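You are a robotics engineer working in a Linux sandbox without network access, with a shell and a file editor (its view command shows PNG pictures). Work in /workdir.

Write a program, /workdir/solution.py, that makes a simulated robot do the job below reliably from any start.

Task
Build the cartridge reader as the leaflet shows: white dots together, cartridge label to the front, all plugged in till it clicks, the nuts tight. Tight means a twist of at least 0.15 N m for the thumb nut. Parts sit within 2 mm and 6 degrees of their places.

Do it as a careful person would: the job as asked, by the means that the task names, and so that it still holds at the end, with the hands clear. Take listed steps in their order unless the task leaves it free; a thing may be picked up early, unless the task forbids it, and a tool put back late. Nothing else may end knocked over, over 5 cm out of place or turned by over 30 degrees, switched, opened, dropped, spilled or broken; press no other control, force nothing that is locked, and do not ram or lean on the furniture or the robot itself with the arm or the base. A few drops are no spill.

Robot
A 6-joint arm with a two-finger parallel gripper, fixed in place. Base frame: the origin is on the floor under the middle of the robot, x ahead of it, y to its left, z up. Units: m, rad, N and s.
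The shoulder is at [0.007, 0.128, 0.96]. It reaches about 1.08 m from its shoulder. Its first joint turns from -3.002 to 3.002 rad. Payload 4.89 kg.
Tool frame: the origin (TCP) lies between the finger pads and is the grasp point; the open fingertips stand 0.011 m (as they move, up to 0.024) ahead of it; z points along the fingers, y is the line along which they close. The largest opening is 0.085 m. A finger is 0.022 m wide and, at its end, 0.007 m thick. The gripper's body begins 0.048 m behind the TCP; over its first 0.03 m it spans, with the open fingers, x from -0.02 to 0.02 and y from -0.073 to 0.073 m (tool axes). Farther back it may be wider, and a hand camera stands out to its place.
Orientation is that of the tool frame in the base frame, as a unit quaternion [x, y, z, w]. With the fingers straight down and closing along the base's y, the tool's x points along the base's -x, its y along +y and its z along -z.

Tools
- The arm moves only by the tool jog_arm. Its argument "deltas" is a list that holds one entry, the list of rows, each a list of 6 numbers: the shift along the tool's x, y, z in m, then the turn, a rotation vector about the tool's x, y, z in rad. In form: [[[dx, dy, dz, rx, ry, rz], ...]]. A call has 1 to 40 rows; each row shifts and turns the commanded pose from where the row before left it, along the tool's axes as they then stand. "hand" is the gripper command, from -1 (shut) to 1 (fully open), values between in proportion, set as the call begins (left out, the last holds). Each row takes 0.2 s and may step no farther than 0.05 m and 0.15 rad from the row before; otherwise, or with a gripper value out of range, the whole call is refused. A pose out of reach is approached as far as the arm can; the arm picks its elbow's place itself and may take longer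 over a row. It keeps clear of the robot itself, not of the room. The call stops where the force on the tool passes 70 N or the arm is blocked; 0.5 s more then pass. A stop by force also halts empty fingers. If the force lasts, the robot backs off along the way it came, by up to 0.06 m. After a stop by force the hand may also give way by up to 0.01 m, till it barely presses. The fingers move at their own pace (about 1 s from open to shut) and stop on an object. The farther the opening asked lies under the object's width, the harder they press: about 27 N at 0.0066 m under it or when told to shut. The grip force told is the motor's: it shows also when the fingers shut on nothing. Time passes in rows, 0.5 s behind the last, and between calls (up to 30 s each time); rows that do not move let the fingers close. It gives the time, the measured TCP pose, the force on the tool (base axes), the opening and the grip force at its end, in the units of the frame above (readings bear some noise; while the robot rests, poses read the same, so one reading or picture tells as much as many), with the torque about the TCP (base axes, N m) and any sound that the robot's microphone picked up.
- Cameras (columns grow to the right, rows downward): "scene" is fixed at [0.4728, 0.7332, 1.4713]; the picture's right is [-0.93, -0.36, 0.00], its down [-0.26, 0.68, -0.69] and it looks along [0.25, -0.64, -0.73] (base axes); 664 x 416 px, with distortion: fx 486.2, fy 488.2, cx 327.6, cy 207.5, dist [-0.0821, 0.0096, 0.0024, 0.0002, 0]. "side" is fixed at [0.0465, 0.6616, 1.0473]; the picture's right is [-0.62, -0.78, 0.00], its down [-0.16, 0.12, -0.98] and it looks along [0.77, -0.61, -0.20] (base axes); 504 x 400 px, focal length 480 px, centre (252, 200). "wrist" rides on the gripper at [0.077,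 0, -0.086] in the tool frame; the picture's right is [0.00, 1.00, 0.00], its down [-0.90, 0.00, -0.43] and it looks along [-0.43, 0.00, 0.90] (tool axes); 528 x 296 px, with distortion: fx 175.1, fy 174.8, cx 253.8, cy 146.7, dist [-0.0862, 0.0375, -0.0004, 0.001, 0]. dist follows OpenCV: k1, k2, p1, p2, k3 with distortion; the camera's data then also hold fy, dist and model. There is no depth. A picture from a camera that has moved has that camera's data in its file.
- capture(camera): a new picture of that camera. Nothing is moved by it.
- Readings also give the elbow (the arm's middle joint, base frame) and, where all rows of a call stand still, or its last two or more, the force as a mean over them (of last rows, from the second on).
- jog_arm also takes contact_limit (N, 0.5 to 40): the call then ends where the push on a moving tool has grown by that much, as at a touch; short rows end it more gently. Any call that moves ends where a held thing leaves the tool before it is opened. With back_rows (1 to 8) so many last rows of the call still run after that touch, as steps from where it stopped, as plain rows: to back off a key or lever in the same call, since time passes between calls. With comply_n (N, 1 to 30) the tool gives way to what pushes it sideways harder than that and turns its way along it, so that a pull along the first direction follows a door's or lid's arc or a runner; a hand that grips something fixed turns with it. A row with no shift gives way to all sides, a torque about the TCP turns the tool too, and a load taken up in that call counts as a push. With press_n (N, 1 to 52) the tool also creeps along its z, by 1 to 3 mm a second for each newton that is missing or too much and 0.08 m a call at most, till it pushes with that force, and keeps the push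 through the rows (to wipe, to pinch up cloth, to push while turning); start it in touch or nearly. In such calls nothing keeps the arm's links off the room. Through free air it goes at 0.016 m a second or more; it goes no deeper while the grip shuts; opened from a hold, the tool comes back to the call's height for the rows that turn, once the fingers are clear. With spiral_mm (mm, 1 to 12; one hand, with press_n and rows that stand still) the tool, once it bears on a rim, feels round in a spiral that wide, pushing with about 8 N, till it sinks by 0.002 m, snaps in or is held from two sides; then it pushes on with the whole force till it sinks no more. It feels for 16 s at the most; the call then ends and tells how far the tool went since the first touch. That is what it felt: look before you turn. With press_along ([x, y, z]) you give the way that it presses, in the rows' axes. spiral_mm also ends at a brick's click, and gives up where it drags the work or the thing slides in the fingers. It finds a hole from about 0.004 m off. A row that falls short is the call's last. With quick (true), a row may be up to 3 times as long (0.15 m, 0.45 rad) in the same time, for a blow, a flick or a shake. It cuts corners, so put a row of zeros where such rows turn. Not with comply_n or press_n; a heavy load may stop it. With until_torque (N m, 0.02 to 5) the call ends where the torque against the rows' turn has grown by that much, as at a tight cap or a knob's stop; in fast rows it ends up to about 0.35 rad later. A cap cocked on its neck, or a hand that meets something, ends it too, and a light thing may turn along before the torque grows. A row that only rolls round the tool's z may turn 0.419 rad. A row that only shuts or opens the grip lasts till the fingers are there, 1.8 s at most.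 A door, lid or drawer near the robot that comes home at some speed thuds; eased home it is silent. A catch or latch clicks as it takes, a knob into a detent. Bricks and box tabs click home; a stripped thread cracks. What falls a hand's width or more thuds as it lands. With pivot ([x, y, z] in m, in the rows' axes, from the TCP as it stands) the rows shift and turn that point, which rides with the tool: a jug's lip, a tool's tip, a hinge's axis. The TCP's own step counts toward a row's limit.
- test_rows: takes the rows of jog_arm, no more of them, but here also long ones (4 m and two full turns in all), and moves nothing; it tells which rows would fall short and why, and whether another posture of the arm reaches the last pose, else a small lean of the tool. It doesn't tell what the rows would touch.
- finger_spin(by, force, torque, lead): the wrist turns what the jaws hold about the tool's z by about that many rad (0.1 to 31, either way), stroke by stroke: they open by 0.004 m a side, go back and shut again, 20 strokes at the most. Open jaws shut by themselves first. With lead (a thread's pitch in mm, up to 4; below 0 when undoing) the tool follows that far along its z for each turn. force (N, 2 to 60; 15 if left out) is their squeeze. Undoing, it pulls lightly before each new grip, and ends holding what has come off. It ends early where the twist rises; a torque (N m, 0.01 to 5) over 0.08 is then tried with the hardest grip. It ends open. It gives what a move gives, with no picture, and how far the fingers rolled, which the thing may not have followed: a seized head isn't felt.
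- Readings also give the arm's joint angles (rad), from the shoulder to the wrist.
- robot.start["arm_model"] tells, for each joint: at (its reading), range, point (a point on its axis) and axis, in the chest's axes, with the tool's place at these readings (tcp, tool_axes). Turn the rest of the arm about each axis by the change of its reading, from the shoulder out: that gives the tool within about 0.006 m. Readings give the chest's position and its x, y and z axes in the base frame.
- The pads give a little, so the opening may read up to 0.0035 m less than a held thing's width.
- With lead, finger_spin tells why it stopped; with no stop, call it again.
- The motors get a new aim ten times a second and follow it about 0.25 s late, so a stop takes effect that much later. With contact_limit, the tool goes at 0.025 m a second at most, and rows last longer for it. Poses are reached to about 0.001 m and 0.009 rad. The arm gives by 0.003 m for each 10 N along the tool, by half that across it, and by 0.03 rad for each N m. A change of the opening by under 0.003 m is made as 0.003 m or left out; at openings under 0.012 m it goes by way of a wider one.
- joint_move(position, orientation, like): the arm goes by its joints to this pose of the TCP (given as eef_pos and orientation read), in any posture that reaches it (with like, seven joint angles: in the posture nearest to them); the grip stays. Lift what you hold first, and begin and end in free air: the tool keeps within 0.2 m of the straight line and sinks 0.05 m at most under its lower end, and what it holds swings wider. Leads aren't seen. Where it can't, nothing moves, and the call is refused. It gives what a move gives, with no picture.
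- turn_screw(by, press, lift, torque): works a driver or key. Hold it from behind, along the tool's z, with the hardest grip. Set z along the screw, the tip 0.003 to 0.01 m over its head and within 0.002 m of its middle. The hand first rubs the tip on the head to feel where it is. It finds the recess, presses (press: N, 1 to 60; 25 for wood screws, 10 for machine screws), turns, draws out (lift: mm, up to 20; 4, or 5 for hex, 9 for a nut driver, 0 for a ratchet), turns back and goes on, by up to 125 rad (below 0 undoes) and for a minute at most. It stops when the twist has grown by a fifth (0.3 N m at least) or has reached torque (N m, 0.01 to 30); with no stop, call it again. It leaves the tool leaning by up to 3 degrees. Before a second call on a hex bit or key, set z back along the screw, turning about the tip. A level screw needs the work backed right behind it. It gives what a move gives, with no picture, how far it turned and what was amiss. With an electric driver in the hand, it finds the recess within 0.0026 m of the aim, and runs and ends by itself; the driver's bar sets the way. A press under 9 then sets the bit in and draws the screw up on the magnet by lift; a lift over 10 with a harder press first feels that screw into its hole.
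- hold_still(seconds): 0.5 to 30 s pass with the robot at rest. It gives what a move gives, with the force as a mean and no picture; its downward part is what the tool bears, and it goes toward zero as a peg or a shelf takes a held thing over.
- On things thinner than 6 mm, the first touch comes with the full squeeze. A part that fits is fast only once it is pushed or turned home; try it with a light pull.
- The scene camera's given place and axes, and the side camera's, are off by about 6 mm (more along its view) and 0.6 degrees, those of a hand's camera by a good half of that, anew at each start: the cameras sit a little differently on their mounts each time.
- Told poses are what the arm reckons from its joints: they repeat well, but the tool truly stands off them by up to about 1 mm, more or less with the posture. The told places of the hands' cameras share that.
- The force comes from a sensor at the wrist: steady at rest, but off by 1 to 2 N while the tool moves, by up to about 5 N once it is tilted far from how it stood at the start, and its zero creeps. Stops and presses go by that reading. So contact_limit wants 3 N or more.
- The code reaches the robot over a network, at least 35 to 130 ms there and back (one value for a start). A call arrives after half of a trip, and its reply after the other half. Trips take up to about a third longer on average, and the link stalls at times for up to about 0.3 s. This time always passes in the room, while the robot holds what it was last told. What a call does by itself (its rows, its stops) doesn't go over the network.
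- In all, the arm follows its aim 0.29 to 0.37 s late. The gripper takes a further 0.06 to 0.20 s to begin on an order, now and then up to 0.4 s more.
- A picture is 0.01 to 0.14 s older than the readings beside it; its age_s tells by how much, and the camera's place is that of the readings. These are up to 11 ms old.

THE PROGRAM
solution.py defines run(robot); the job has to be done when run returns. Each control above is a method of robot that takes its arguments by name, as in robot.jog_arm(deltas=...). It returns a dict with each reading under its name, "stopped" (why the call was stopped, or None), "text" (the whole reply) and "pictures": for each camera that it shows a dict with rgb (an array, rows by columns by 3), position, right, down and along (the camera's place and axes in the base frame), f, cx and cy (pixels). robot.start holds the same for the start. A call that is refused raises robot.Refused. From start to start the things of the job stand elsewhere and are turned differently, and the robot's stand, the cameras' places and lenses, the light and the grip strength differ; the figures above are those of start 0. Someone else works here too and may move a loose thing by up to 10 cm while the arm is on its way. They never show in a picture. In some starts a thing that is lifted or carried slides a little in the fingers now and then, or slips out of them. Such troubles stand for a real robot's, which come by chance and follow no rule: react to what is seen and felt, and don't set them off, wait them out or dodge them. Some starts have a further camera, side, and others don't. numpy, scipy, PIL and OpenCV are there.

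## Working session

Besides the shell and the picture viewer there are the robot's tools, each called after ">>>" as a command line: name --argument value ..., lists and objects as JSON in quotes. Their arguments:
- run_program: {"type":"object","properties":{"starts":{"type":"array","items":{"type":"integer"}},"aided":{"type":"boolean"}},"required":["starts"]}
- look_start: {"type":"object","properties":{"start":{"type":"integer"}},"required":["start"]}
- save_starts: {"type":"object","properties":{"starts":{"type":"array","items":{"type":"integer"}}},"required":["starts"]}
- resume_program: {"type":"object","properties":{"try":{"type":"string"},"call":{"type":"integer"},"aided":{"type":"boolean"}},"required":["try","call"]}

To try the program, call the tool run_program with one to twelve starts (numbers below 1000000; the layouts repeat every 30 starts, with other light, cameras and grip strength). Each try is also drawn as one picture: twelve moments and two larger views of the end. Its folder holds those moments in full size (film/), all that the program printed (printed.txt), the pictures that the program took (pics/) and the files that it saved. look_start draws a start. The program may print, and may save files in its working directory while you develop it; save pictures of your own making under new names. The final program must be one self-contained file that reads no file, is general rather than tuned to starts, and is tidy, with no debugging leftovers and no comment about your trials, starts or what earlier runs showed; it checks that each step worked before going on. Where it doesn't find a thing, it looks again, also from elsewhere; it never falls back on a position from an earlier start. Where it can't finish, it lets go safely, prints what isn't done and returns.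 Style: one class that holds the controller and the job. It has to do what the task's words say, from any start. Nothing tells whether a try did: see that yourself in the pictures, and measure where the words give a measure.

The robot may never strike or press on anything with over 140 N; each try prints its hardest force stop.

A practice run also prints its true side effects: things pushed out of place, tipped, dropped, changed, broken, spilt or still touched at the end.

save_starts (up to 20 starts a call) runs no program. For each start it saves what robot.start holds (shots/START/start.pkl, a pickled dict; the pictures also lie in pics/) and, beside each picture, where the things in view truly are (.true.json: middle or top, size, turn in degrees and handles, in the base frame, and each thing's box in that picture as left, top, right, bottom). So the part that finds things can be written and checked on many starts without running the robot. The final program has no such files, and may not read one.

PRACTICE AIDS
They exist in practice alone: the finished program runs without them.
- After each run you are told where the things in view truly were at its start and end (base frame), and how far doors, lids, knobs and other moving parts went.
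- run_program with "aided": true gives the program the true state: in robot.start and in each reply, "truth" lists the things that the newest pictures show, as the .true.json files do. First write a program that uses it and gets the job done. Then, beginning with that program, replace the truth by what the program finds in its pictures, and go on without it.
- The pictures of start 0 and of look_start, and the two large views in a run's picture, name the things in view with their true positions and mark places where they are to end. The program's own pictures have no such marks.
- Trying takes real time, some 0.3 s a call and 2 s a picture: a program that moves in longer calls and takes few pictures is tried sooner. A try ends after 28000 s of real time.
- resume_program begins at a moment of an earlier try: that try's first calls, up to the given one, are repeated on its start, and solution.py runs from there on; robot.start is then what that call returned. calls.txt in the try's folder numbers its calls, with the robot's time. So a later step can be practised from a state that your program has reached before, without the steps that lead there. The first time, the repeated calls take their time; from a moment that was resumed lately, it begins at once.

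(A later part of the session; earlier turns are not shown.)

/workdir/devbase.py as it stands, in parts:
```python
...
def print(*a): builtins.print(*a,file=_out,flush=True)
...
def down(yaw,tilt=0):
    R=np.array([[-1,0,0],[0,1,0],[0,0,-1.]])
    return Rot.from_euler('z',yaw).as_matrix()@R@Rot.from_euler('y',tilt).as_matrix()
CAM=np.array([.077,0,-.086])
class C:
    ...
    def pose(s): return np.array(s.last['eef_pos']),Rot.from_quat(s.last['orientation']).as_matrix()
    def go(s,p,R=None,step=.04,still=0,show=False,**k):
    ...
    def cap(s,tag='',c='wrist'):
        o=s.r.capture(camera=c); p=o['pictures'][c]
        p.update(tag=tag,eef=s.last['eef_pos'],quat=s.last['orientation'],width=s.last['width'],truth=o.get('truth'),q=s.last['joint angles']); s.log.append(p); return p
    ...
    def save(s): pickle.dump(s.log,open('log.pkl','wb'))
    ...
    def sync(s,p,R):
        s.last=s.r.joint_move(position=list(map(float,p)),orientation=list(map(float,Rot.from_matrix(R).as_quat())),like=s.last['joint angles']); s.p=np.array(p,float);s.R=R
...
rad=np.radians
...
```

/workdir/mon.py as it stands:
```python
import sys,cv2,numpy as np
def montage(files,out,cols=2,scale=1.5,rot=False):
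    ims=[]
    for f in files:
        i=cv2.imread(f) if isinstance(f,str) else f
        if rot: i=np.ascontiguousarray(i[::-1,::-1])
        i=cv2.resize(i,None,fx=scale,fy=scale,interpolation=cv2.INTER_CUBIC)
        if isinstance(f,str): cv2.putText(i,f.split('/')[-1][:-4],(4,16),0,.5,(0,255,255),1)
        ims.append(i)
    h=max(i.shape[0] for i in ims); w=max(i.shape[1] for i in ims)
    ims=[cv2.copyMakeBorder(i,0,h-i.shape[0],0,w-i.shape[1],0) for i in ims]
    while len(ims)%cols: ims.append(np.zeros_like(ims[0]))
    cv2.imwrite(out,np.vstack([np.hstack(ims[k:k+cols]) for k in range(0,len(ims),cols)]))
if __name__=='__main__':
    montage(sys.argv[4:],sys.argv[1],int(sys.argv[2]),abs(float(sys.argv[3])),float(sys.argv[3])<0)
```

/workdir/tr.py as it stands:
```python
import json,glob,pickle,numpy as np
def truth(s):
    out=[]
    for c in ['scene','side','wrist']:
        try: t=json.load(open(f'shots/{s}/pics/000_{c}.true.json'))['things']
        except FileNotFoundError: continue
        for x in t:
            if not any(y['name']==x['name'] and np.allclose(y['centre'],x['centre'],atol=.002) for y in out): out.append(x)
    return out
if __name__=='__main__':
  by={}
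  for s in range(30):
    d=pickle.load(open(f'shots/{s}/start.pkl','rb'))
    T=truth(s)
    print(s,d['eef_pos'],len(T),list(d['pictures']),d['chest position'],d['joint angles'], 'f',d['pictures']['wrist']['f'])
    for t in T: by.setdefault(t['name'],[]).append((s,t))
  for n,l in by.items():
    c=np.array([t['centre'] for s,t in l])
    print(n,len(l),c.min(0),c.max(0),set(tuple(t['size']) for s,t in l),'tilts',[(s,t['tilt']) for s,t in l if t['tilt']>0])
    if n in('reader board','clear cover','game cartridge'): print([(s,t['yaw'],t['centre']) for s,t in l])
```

View /workdir/v/a.png

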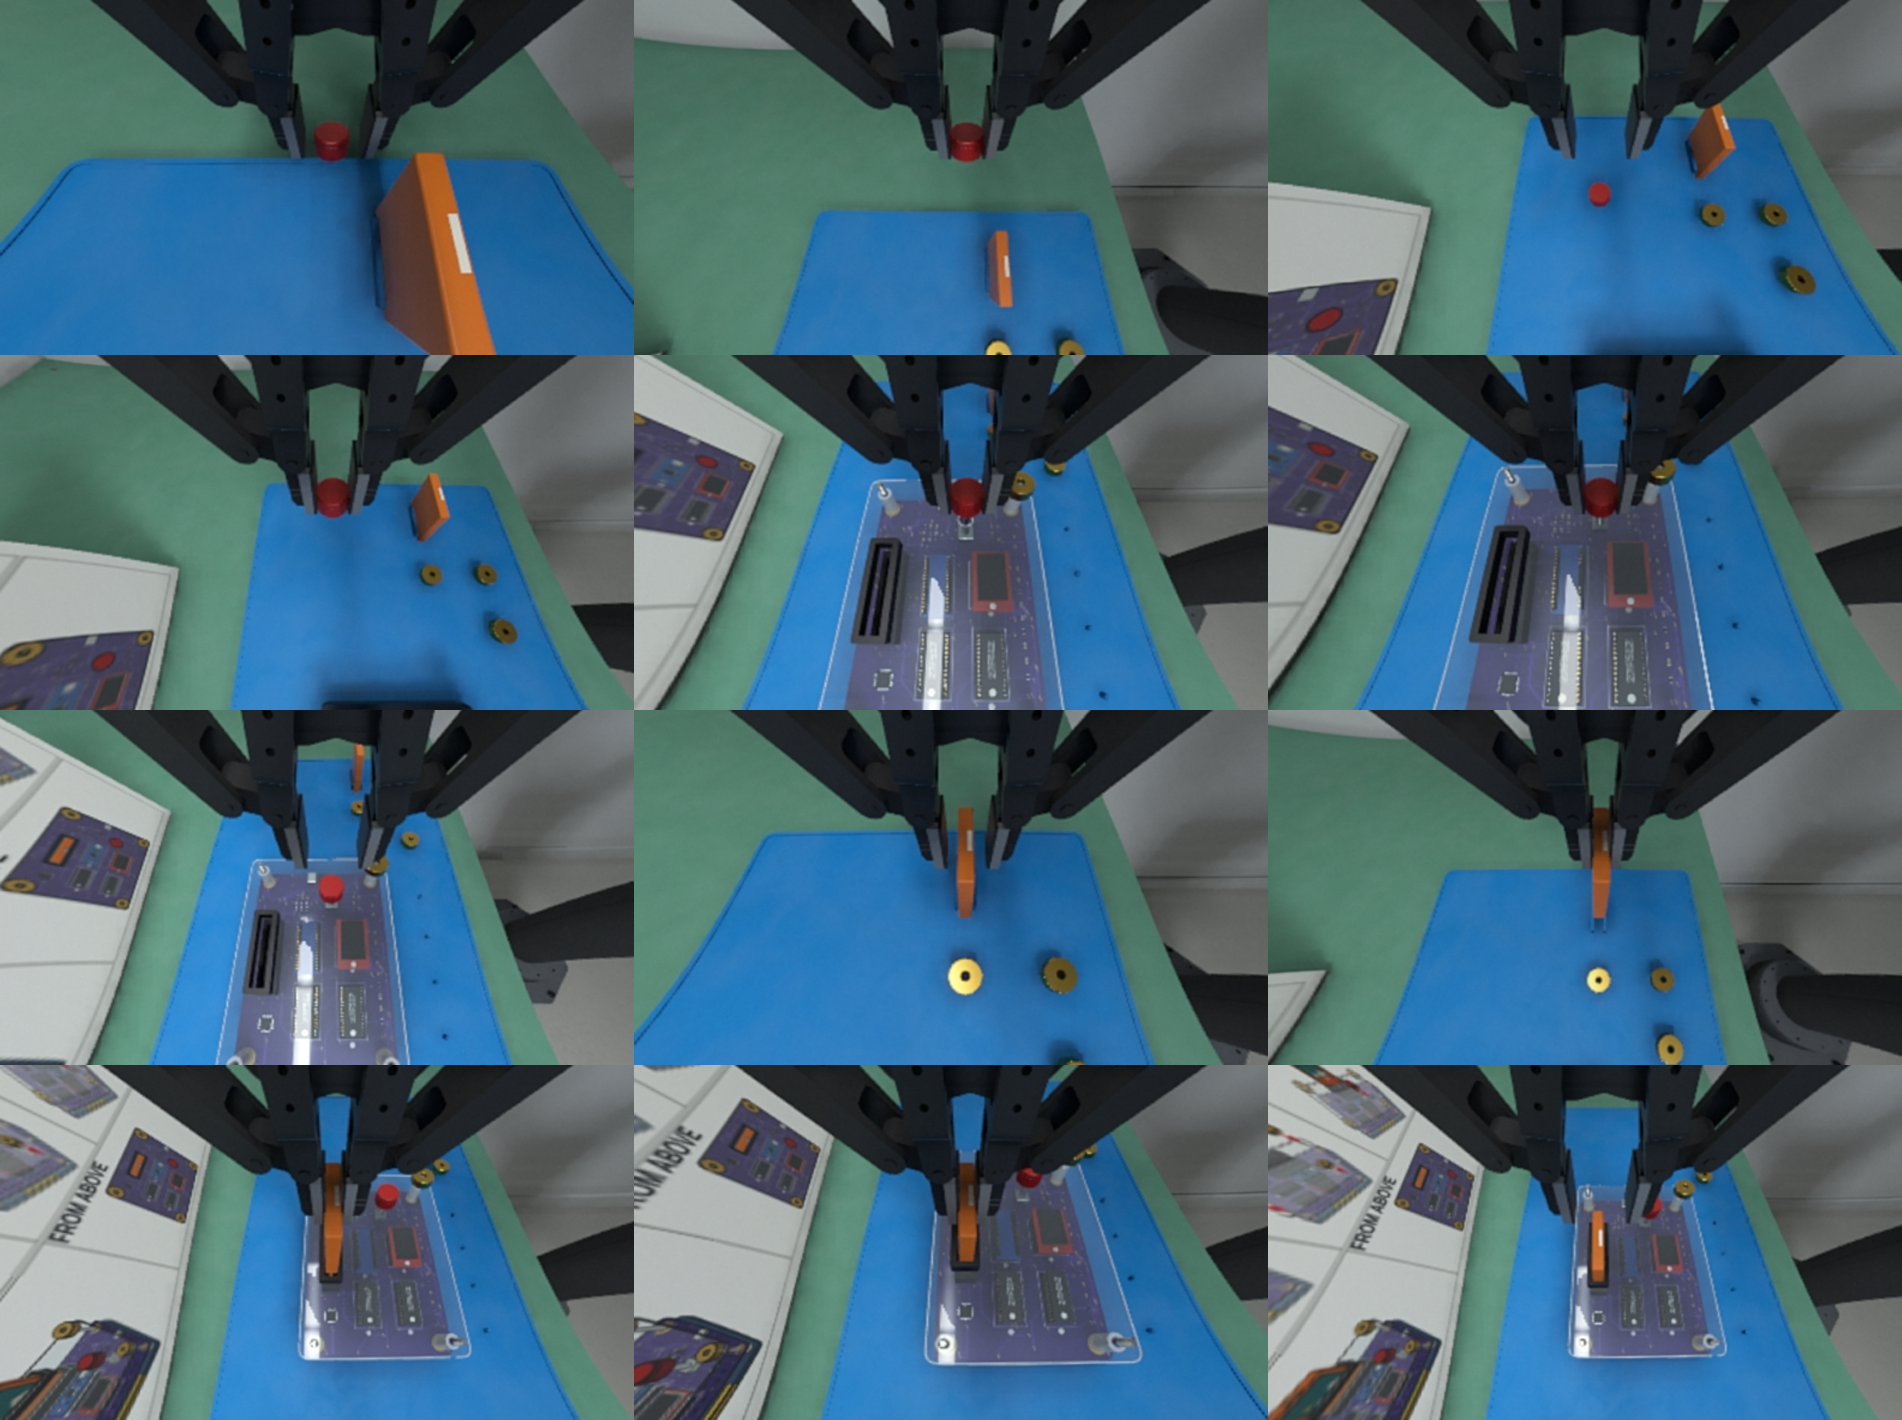

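```bash
cd /workdir
cat > lay.py <<'E'
from tr import *
import cv2
COL={'spacer':(255,255,255),'reader board':(200,50,150),'clear cover':(200,200,200),'memory chip':(0,0,0),'controller module':(150,0,0),'display module':(0,0,255),'thumb nut':(0,200,255),'menu knob':(0,0,200),'game cartridge':(0,120,255)}
ims=[];allp=[]
for s in range(30):
    T=truth(s); c=[t for t in T if 'game' in t['name']]
    b=np.array(c[0]['centre'][:2])+[.05,.262]
    im=np.full((280,470,3),(110,150,90),np.uint8)
    P=lambda p:(int(235-(p[1]-b[1])*500),int(140-(p[0]-b[0])*500))
    cv2.rectangle(im,P(b+[.13,.31]),P(b+[-.15,-.31]),(190,120,40),-1)
    cv2.rectangle(im,P(b+[.063,.086]),P(b-[.063,.086]),(90,70,60),-1)
    for t in T:
        if t['name'] not in COL: continue
        a=np.radians(t['yaw']);R=np.array([[np.cos(a),-np.sin(a)],[np.sin(a),np.cos(a)]])
        q=np.array([P(np.array(t['centre'][:2])+R@(np.array(t['size'][:2])/2*k)) for k in([1,1],[1,-1],[-1,-1],[-1,1])])
        if t['size'][0]>.1: cv2.polylines(im,[q],True,COL[t['name']],2)
        else: cv2.fillPoly(im,[q],COL[t['name']])
        if t['tilt']>0: cv2.putText(im,str(t['tilt']),(q[:,0].max(),q[:,1].min()),0,.4,(0,255,255),1)
        allp.append((t['name'],*(np.array(t['centre'][:2])-b),t['centre'][0]))
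    cv2.putText(im,'%d (%.3f,%.3f) n=%d'%(s,*b,len(T)),(4,14),0,.5,(0,0,0),1)
    ims.append(im)
from mon import montage
montage(ims[:16],'v/a.png',4,1);montage(ims[16:],'v/b.png',4,1)
for n in COL:
    a=np.array([p[1:] for p in allp if p[0]==n]);print(n,a.min(0).round(3),a.max(0).round(3))
E
python3 lay.py
```

```text
spacer [-0.171 -0.162  0.467] [0.059 0.213 0.794]
reader board [0.065 0.193 0.71 ] [0.111 0.292 0.927]
clear cover [ 0.052 -0.228  0.7  ] [ 0.107 -0.188  0.92 ]
memory chip [-0.17  -0.148  0.467] [0.016 0.192 0.801]
controller module [-0.168  0.214  0.47 ] [-0.024  0.322  0.785]
display module [-0.17   0.215  0.489] [-0.031  0.318  0.742]
thumb nut [-0.13  -0.215  0.505] [-0.035 -0.121  0.785]
menu knob [-0.158 -0.388  0.477] [ 0.067 -0.233  0.763]
game cartridge [-0.05  -0.262  0.585] [-0.05  -0.262  0.785]
```

View /workdir/v/a.png

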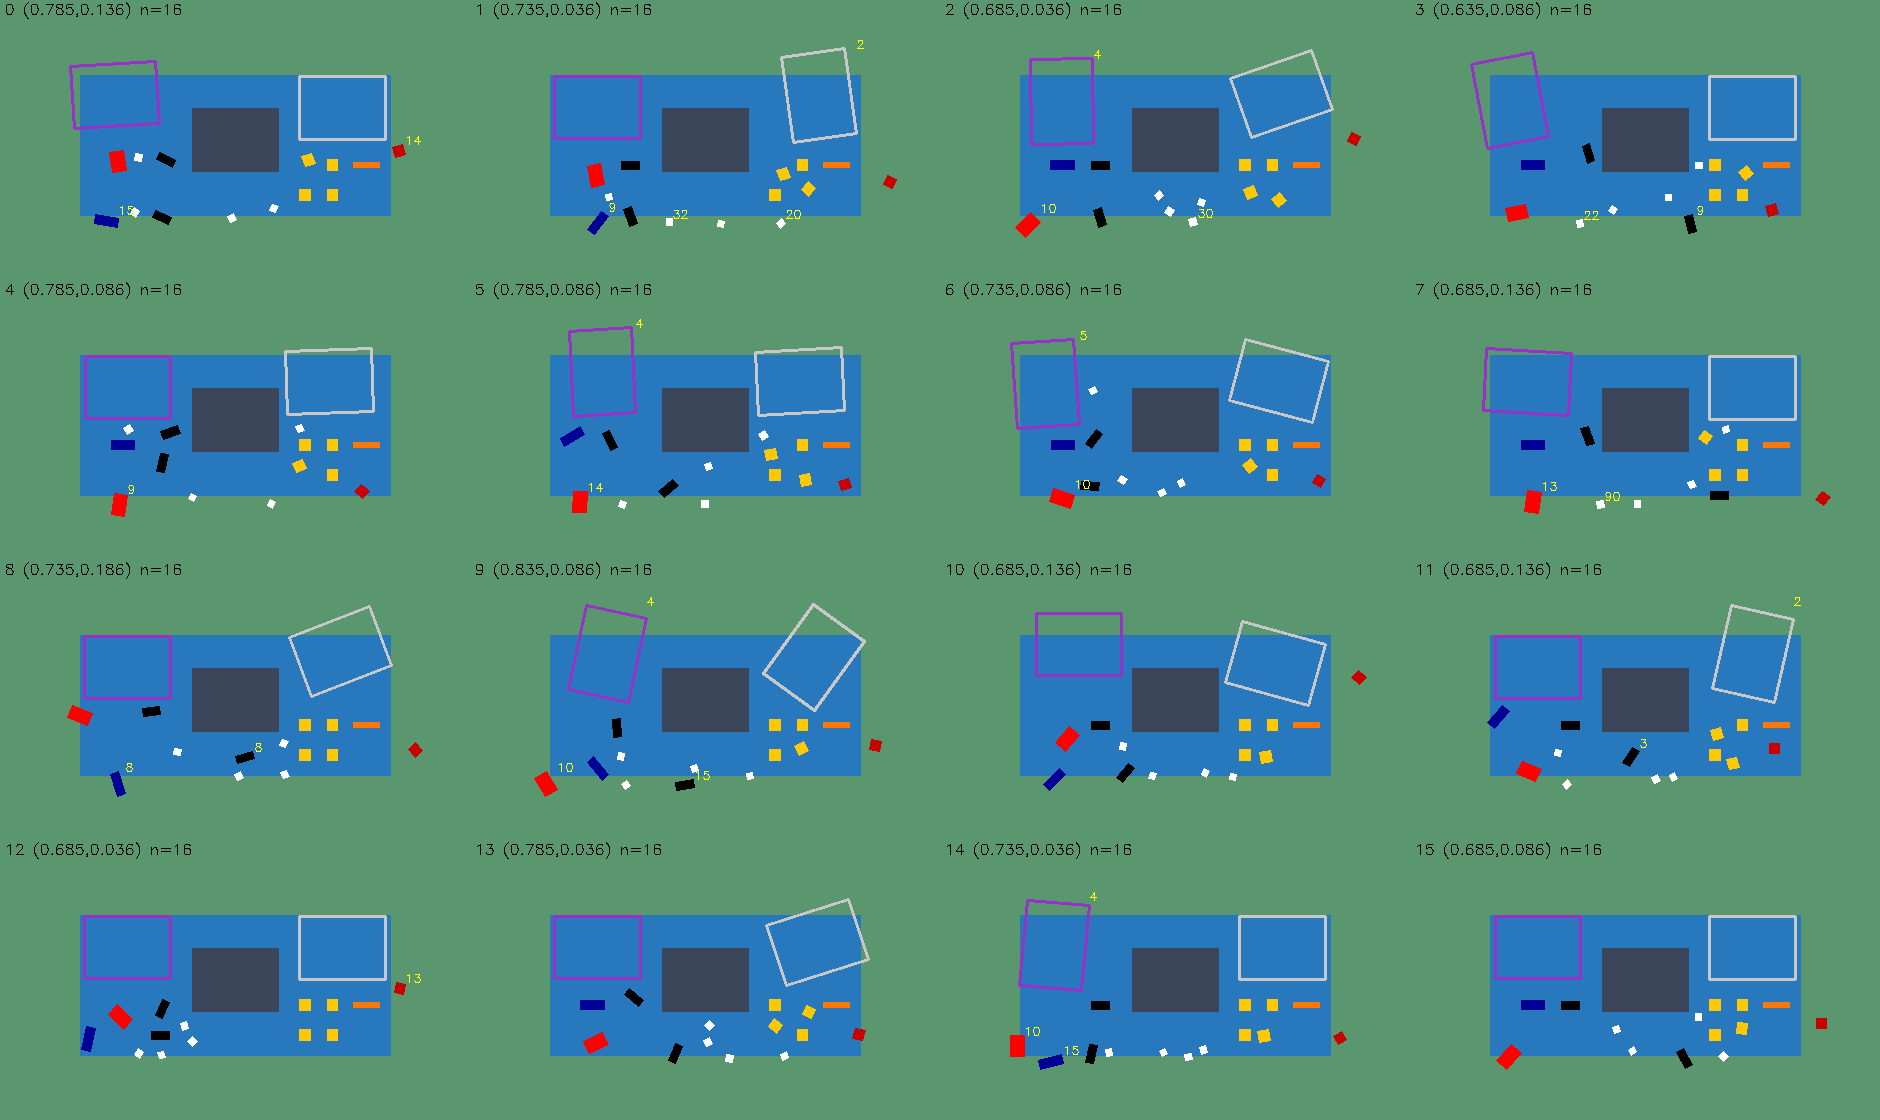

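View /workdir/v/b.png

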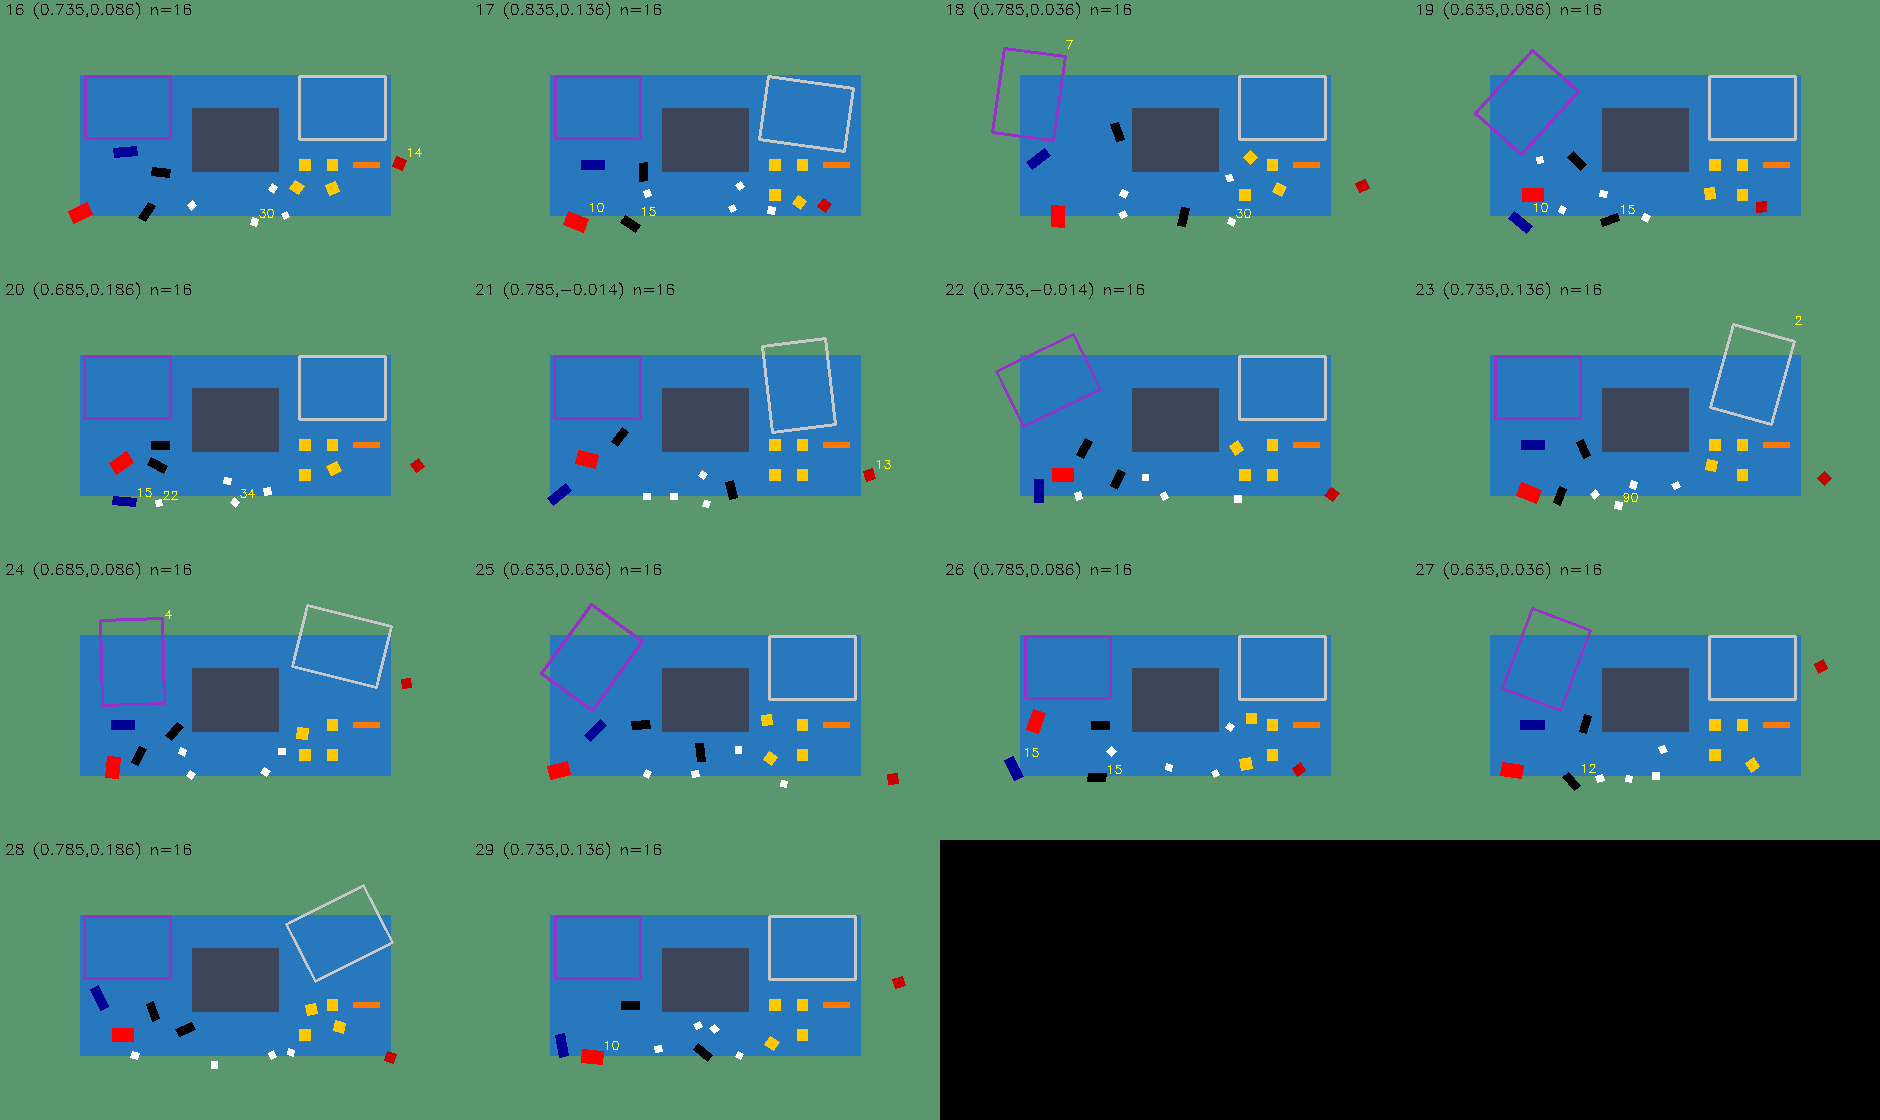

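```bash
cd /workdir
cat > e.py <<'E'
import cv2
def wrap(a): return (a+np.pi)%(2*np.pi)-np.pi
def reach(p,R):
    w=p-R[:,2]*.242
    return np.hypot(w[0]-.06,w[1])<.905
def look(c,X,yaw,ang,tilt,z,tag):
    R=down(yaw,tilt); h=np.array([np.cos(yaw),np.sin(yaw),0]); X=np.array(X,float)
    cz=z+(R@CAM)[2]
    cam=X-h*(cz-X[2])*np.tan(ang); cam[2]=cz
    p=cam-R@CAM
    while not reach(p,R): p[:2]-=.005*p[:2]/np.linalg.norm(p[:2])
    y0=np.arctan2(-c.R[0,1],c.R[1,1])
    if abs(yaw-y0)>2.5: c.go((c.p+p)/2,down((y0+yaw)/2))
    c.go(p,R,step=.05,still=1)
    if c.last['stopped']: c.sync(c.pose()[0]+[0,0,.003],R)
    return c.cap(tag)
def run(robot):
    c=C(robot)
    c.sync([.60,.09,1.10],down(0,rad(-8))); p=c.cap('lookout')
    T=p['truth']+[t for t in robot.start['truth']]
    b=np.array([t for t in T if 'game' in t['name']][0]['centre'])+[.05,.262,0]; b[2]=.744
    for dx,dy in [(-.16,.24),(-.16,-.02),(-.16,-.28),(-.02,-.28),(-.02,-.02),(-.02,.24)]:
        T=T+look(c,b+[dx,dy,0],0,0,0,.90,'survey')['truth']
    U=[]
    for t in T:
        if not any(u['name']==t['name'] and np.allclose(u['centre'],t['centre'],atol=.002) for u in U): U.append(t)
    for u in U: print(u)
    of=lambda n:sorted([u for u in U if n in u['name']],key=lambda u:-u['tilt'])
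    X=np.array(of('reader board')[0]['centre']); X[2]=.753
    for yaw,ang,tilt,z in [(-90,15,0,.84),(-45,40,-30,.86),(0,15,0,.84),(45,40,-30,.86),(90,15,0,.84),(160,15,0,.84),(80,10,0,.90),(-130,15,0,.84)]:
        look(c,X,rad(yaw),rad(ang),rad(tilt),z,'board')
    for yaw in (-90,0,90): look(c,b+[0,0,.01],rad(yaw),rad(12),0,.85,'base')
    L=of('spacer')[:2]+of('chip')[:1]+of('contr')+of('displ')+of('nut')[:1]+of('knob')+of('game')+of('cover')
    L.sort(key=lambda u:-u['centre'][1])
    for u in L:
        X=np.array(u['centre']); a=(u['yaw']+90)%180-90
        if 'cover' in u['name']: X[:2]+=.02*np.array([np.cos(rad(u['yaw']+90)),np.sin(rad(u['yaw']+90))])
        if u['size'][0]==u['size'][1]: a=-90 if X[1]>b[1] else 90
        o=a-90*np.sign(a+.1)
        for yaw,ang in [(o,0),(o,33),(a,25)]:
            look(c,X,rad(yaw),rad(ang),0,.85 if 'cover' in u['name'] or 'game' in u['name'] else .825,u['name'])['target']=u
    c.log[0]['all']=U; c.log[0]['base']=b
    c.save()
E
cat devbase.py e.py > solution.py
```

```text
(no output)
```

>>> run_program --starts '[1,7,9,17]' --aided true

```text
start 1: the program ran to its end; ended at 128 s after 93 calls; force stops 0; side effects: none; picture: runs/017_start1/film.png
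truly, at the start (base frame, m): spacer middle [0.568, -0.116, 0.747], turned 132.0 degrees; spacer middle [0.621, 0.228, 0.749], turned 100.0 degrees; spacer middle [0.571, 0.107, 0.748], turned 92.0 degrees; spacer middle [0.567, 0.004, 0.745], turned 76.0 degrees; reader board middle [0.8, 0.251, 0.771], turned -90.0 degrees; clear cover middle [0.824, -0.192, 0.759], turned -172.0 degrees; memory chip middle [0.685, 0.186, 0.748], turned -90.0 degrees; memory chip middle [0.582, 0.185, 0.748], turned -162.0 degrees; controller module middle [0.569, 0.25, 0.75], turned 142.0 degrees; display module middle [0.664, 0.254, 0.75], turned 12.0 degrees; thumb nut middle [0.667, -0.121, 0.75], turned -161.0 degrees; thumb nut middle [0.685, -0.159, 0.75], turned -90.0 degrees; thumb nut middle [0.625, -0.104, 0.75], turned -90.0 degrees; thumb nut middle [0.637, -0.171, 0.75], turned 137.0 degrees; menu knob middle [0.651, -0.334, 0.747], turned -112.0 degrees; game cartridge middle [0.685, -0.226, 0.773], turned -90.0 degrees
truly, at the end (base frame, m): spacer middle [0.568, -0.116, 0.747], turned 132.0 degrees; spacer middle [0.621, 0.228, 0.749], turned 100.0 degrees; spacer middle [0.571, 0.107, 0.748], turned 92.0 degrees; spacer middle [0.567, 0.004, 0.745], turned 76.0 degrees; reader board middle [0.8, 0.251, 0.771], turned -90.0 degrees; clear cover middle [0.824, -0.192, 0.759], turned -172.0 degrees; memory chip middle [0.685, 0.186, 0.748], turned -90.0 degrees; memory chip middle [0.582, 0.185, 0.748], turned -162.0 degrees; controller module middle [0.569, 0.25, 0.75], turned 142.0 degrees; display module middle [0.664, 0.254, 0.75], turned 12.0 degrees; thumb nut middle [0.667, -0.121, 0.75], turned -161.0 degrees; thumb nut middle [0.685, -0.159, 0.75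], turned -90.0 degrees; thumb nut middle [0.625, -0.104, 0.75], turned -90.0 degrees; thumb nut middle [0.637, -0.171, 0.75], turned 137.0 degrees; menu knob middle [0.651, -0.334, 0.747], turned -112.0 degrees; game cartridge middle [0.685, -0.226, 0.773], turned -90.0 degrees

start 7: the program ran to its end; ended at 124 s after 92 calls; force stops 0; side effects: none; picture: runs/017_start7/film.png
truly, at the start (base frame, m): spacer middle [0.556, 0.042, 0.749], turned -160.0 degrees; spacer middle [0.517, 0.151, 0.745], turned -89.0 degrees; spacer middle [0.666, -0.026, 0.749], turned -166.0 degrees; spacer middle [0.516, 0.225, 0.746], turned 98.0 degrees; reader board middle [0.761, 0.371, 0.771], turned -93.0 degrees; clear cover middle [0.75, -0.079, 0.761], turned -90.0 degrees; memory chip middle [0.653, 0.251, 0.748], turned 18.0 degrees; memory chip middle [0.534, -0.012, 0.748], turned 90.0 degrees; controller module middle [0.635, 0.361, 0.751], turned -90.0 degrees; display module middle [0.521, 0.36, 0.75], turned -9.0 degrees; thumb nut middle [0.65, 0.015, 0.75], turned -37.0 degrees; thumb nut middle [0.635, -0.059, 0.75], turned -90.0 degrees; thumb nut middle [0.575, -0.004, 0.75], turned -90.0 degrees; thumb nut middle [0.575, -0.059, 0.75], turned -90.0 degrees; menu knob middle [0.528, -0.22, 0.747], turned 50.0 degrees; game cartridge middle [0.635, -0.126, 0.773], turned -90.0 degrees
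truly, at the end (base frame, m): spacer middle [0.556, 0.042, 0.749], turned -160.0 degrees; spacer middle [0.517, 0.151, 0.745], turned -89.0 degrees; spacer middle [0.666, -0.026, 0.749], turned -166.0 degrees; spacer middle [0.516, 0.225, 0.746], turned 98.0 degrees; reader board middle [0.761, 0.371, 0.771], turned -93.0 degrees; clear cover middle [0.765, -0.105, 0.761], turned -89.0 degrees; memory chip middle [0.653, 0.251, 0.748], turned 18.0 degrees; memory chip middle [0.534, -0.012, 0.748], turned 90.0 degrees; controller module middle [0.635, 0.361, 0.751], turned -90.0 degrees; display module middle [0.521, 0.36, 0.75], turned -9.0 degrees; thumb nut middle [0.65, 0.015, 0.75], turned -37.0 degrees; thumb nut middle [0.635, -0.059, 0.75], turned -90.0 degrees; thumb nut middle [0.575, -0.004, 0.75], turned -90.0 degrees; thumb nut middle [0.575, -0.059, 0.75], turned -90.0 degrees; menu knob middle [0.528, -0.22, 0.747], turned 50.0 degrees; game cartridge middle [0.635, -0.126, 0.773], turned -90.0 degrees

start 9: the program ran to its end; ended at 128 s after 92 calls; force stops 0; side effects: none; picture: runs/017_start9/film.png
truly, at the start (base frame, m): spacer middle [0.722, 0.254, 0.749], turned -12.0 degrees; spacer middle [0.698, 0.107, 0.749], turned 103.0 degrees; spacer middle [0.665, 0.244, 0.745], turned -140.0 degrees; spacer middle [0.683, -0.004, 0.749], turned -83.0 degrees; reader board middle [0.927, 0.281, 0.768], turned 168.0 degrees; clear cover middle [0.92, -0.132, 0.761], turned -36.0 degrees; memory chip middle [0.779, 0.262, 0.748], turned -177.0 degrees; memory chip middle [0.665, 0.126, 0.746], turned 99.0 degrees; controller module middle [0.698, 0.3, 0.751], turned 41.0 degrees; display module middle [0.667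, 0.404, 0.748], turned 32.0 degrees; thumb nut middle [0.785, -0.054, 0.75], turned -90.0 degrees; thumb nut middle [0.785, -0.109, 0.75], turned -90.0 degrees; thumb nut middle [0.725, -0.054, 0.75], turned -90.0 degrees; thumb nut middle [0.738, -0.107, 0.75], turned 28.0 degrees; menu knob middle [0.744, -0.255, 0.747], turned -97.0 degrees; game cartridge middle [0.785, -0.176, 0.773], turned -90.0 degrees
truly, at the end (base frame, m): spacer middle [0.722, 0.254, 0.749], turned -12.0 degrees; spacer middle [0.698, 0.107, 0.749], turned 103.0 degrees; spacer middle [0.665, 0.244, 0.745], turned -140.0 degrees; spacer middle [0.683, -0.004, 0.749], turned -83.0 degrees; reader board middle [0.927, 0.281, 0.768], turned 168.0 degrees; clear cover middle [0.92, -0.132, 0.761], turned -36.0 degrees; memory chip middle [0.779, 0.262, 0.748], turned -177.0 degrees; memory chip middle [0.665, 0.126, 0.746], turned 99.0 degrees; controller module middle [0.698, 0.3, 0.751], turned 41.0 degrees; display module middle [0.667, 0.404, 0.748], turned 32.0 degrees; thumb nut middle [0.785, -0.054, 0.75], turned -90.0 degrees; thumb nut middle [0.785, -0.109, 0.75], turned -90.0 degrees; thumb nut middle [0.725, -0.054, 0.75], turned -90.0 degrees; thumb nut middle [0.738, -0.107, 0.75], turned 28.0 degrees; menu knob middle [0.744, -0.255, 0.747], turned -97.0 degrees; game cartridge middle [0.785, -0.176, 0.773], turned -90.0 degrees

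start 17: the program ran to its end; ended at 126 s after 91 calls; force stops 0; side effects: none; picture: runs/017_start17/film.png
truly, at the start (base frame, m): spacer middle [0.698, 0.081, 0.749], turned -60.0 degrees; spacer middle [0.694, 0.003, 0.749], turned -6.0 degrees; spacer middle [0.728, 0.251, 0.749], turned 25.0 degrees; spacer middle [0.743, 0.066, 0.749], turned -143.0 degrees; reader board middle [0.9, 0.351, 0.771], turned -90.0 degrees; clear cover middle [0.887, -0.067, 0.761], turned -98.0 degrees; memory chip middle [0.771, 0.259, 0.748], turned -178.0 degrees; memory chip middle [0.667, 0.285, 0.746], turned -125.0 degrees; controller module middle [0.785, 0.361, 0.751], turned -90.0 degrees; display module middle [0.671, 0.394, 0.748], turned 67.0 degrees; thumb nut middle [0.785, -0.004, 0.75], turned -90.0 degrees; thumb nut middle [0.785, -0.059, 0.75], turned -90.0 degrees; thumb nut middle [0.725, -0.004, 0.75], turned -90.0 degrees; thumb nut middle [0.71, -0.053, 0.75], turned 56.0 degrees; menu knob middle [0.704, -0.103, 0.751], turned 54.0 degrees; game cartridge middle [0.785, -0.126, 0.773], turned -90.0 degrees
truly, at the end (base frame, m): spacer middle [0.698, 0.081, 0.749], turned -60.0 degrees; spacer middle [0.694, 0.003, 0.749], turned -6.0 degrees; spacer middle [0.728, 0.251, 0.749], turned 25.0 degrees; spacer middle [0.743, 0.066, 0.749], turned -143.0 degrees; reader board middle [0.9, 0.351, 0.771], turned -90.0 degrees; clear cover middle [0.887, -0.067, 0.761], turned -98.0 degrees; memory chip middle [0.771, 0.259, 0.748], turned -178.0 degrees; memory chip middle [0.667, 0.285, 0.746], turned -125.0 degrees; controller module middle [0.785, 0.361, 0.751], turned -90.0 degrees; display module middle [0.671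, 0.394, 0.748], turned 67.0 degrees; thumb nut middle [0.785, -0.004, 0.75], turned -90.0 degrees; thumb nut middle [0.785, -0.059, 0.75], turned -90.0 degrees; thumb nut middle [0.725, -0.004, 0.75], turned -90.0 degrees; thumb nut middle [0.71, -0.053, 0.75], turned 56.0 degrees; menu knob middle [0.704, -0.103, 0.751], turned 54.0 degrees; game cartridge middle [0.785, -0.126, 0.773], turned -90.0 degrees
```

```bash
cd /workdir; ls -ld --time-style=full-iso runs/01[7-9]* runs/02*; ls -l --time-style=full-iso runs/0{17,18,19,20}*/{log.pkl,solution.py}; grep -h stopped runs/0{17,18,19,20}*/out.txt | head; grep -h leaflet runs/0{17,18,19,20}*/out.txt
```

```text
drwxr-xr-x 4 agent agent 4096 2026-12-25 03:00:44.166679722 +0000 runs/017_start1
drwxr-xr-x 4 agent agent 4096 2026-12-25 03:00:42.078679622 +0000 runs/017_start17
drwxr-xr-x 4 agent agent 4096 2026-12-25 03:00:43.938679711 +0000 runs/017_start7
drwxr-xr-x 4 agent agent 4096 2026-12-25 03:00:44.870679756 +0000 runs/017_start9
-rw-r--r-- 1 agent agent 21230404 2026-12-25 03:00:36.946679377 +0000 runs/017_start1/log.pkl
-rw-r--r-- 1 agent agent     5893 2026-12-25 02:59:04.468155830 +0000 runs/017_start1/solution.py
-rw-r--r-- 1 agent agent 21230404 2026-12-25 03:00:35.230679295 +0000 runs/017_start17/log.pkl
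-rw-r--r-- 1 agent agent     5893 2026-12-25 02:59:04.326637529 +0000 runs/017_start17/solution.py
-rw-r--r-- 1 agent agent 21230404 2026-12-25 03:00:36.906679375 +0000 runs/017_start7/log.pkl
-rw-r--r-- 1 agent agent     5893 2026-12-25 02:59:03.929315617 +0000 runs/017_start7/solution.py
-rw-r--r-- 1 agent agent 21230404 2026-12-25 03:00:38.190679436 +0000 runs/017_start9/log.pkl
-rw-r--r-- 1 agent agent     5893 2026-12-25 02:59:04.691389193 +0000 runs/017_start9/solution.pyls: cannot access 'runs/02*': No such file or directory
ls: cannot access 'runs/018*/log.pkl': No such file or directory
ls: cannot access 'runs/018*/solution.py': No such file or directory
ls: cannot access 'runs/019*/log.pkl': No such file or directory
ls: cannot access 'runs/019*/solution.py': No such file or directory
ls: cannot access 'runs/020*/log.pkl': No such file or directory
ls: cannot access 'runs/020*/solution.py': No such file or directory
grep: runs/018*/out.txt: No such file or directory
grep: runs/019*/out.txt: No such file or directory
grep: runs/020*/out.txt: No such file or directory
grep: runs/018*/out.txt: No such file or directory
grep: runs/019*/out.txt: No such file or directory
grep: runs/020*/out.txt: No such file or directory
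```

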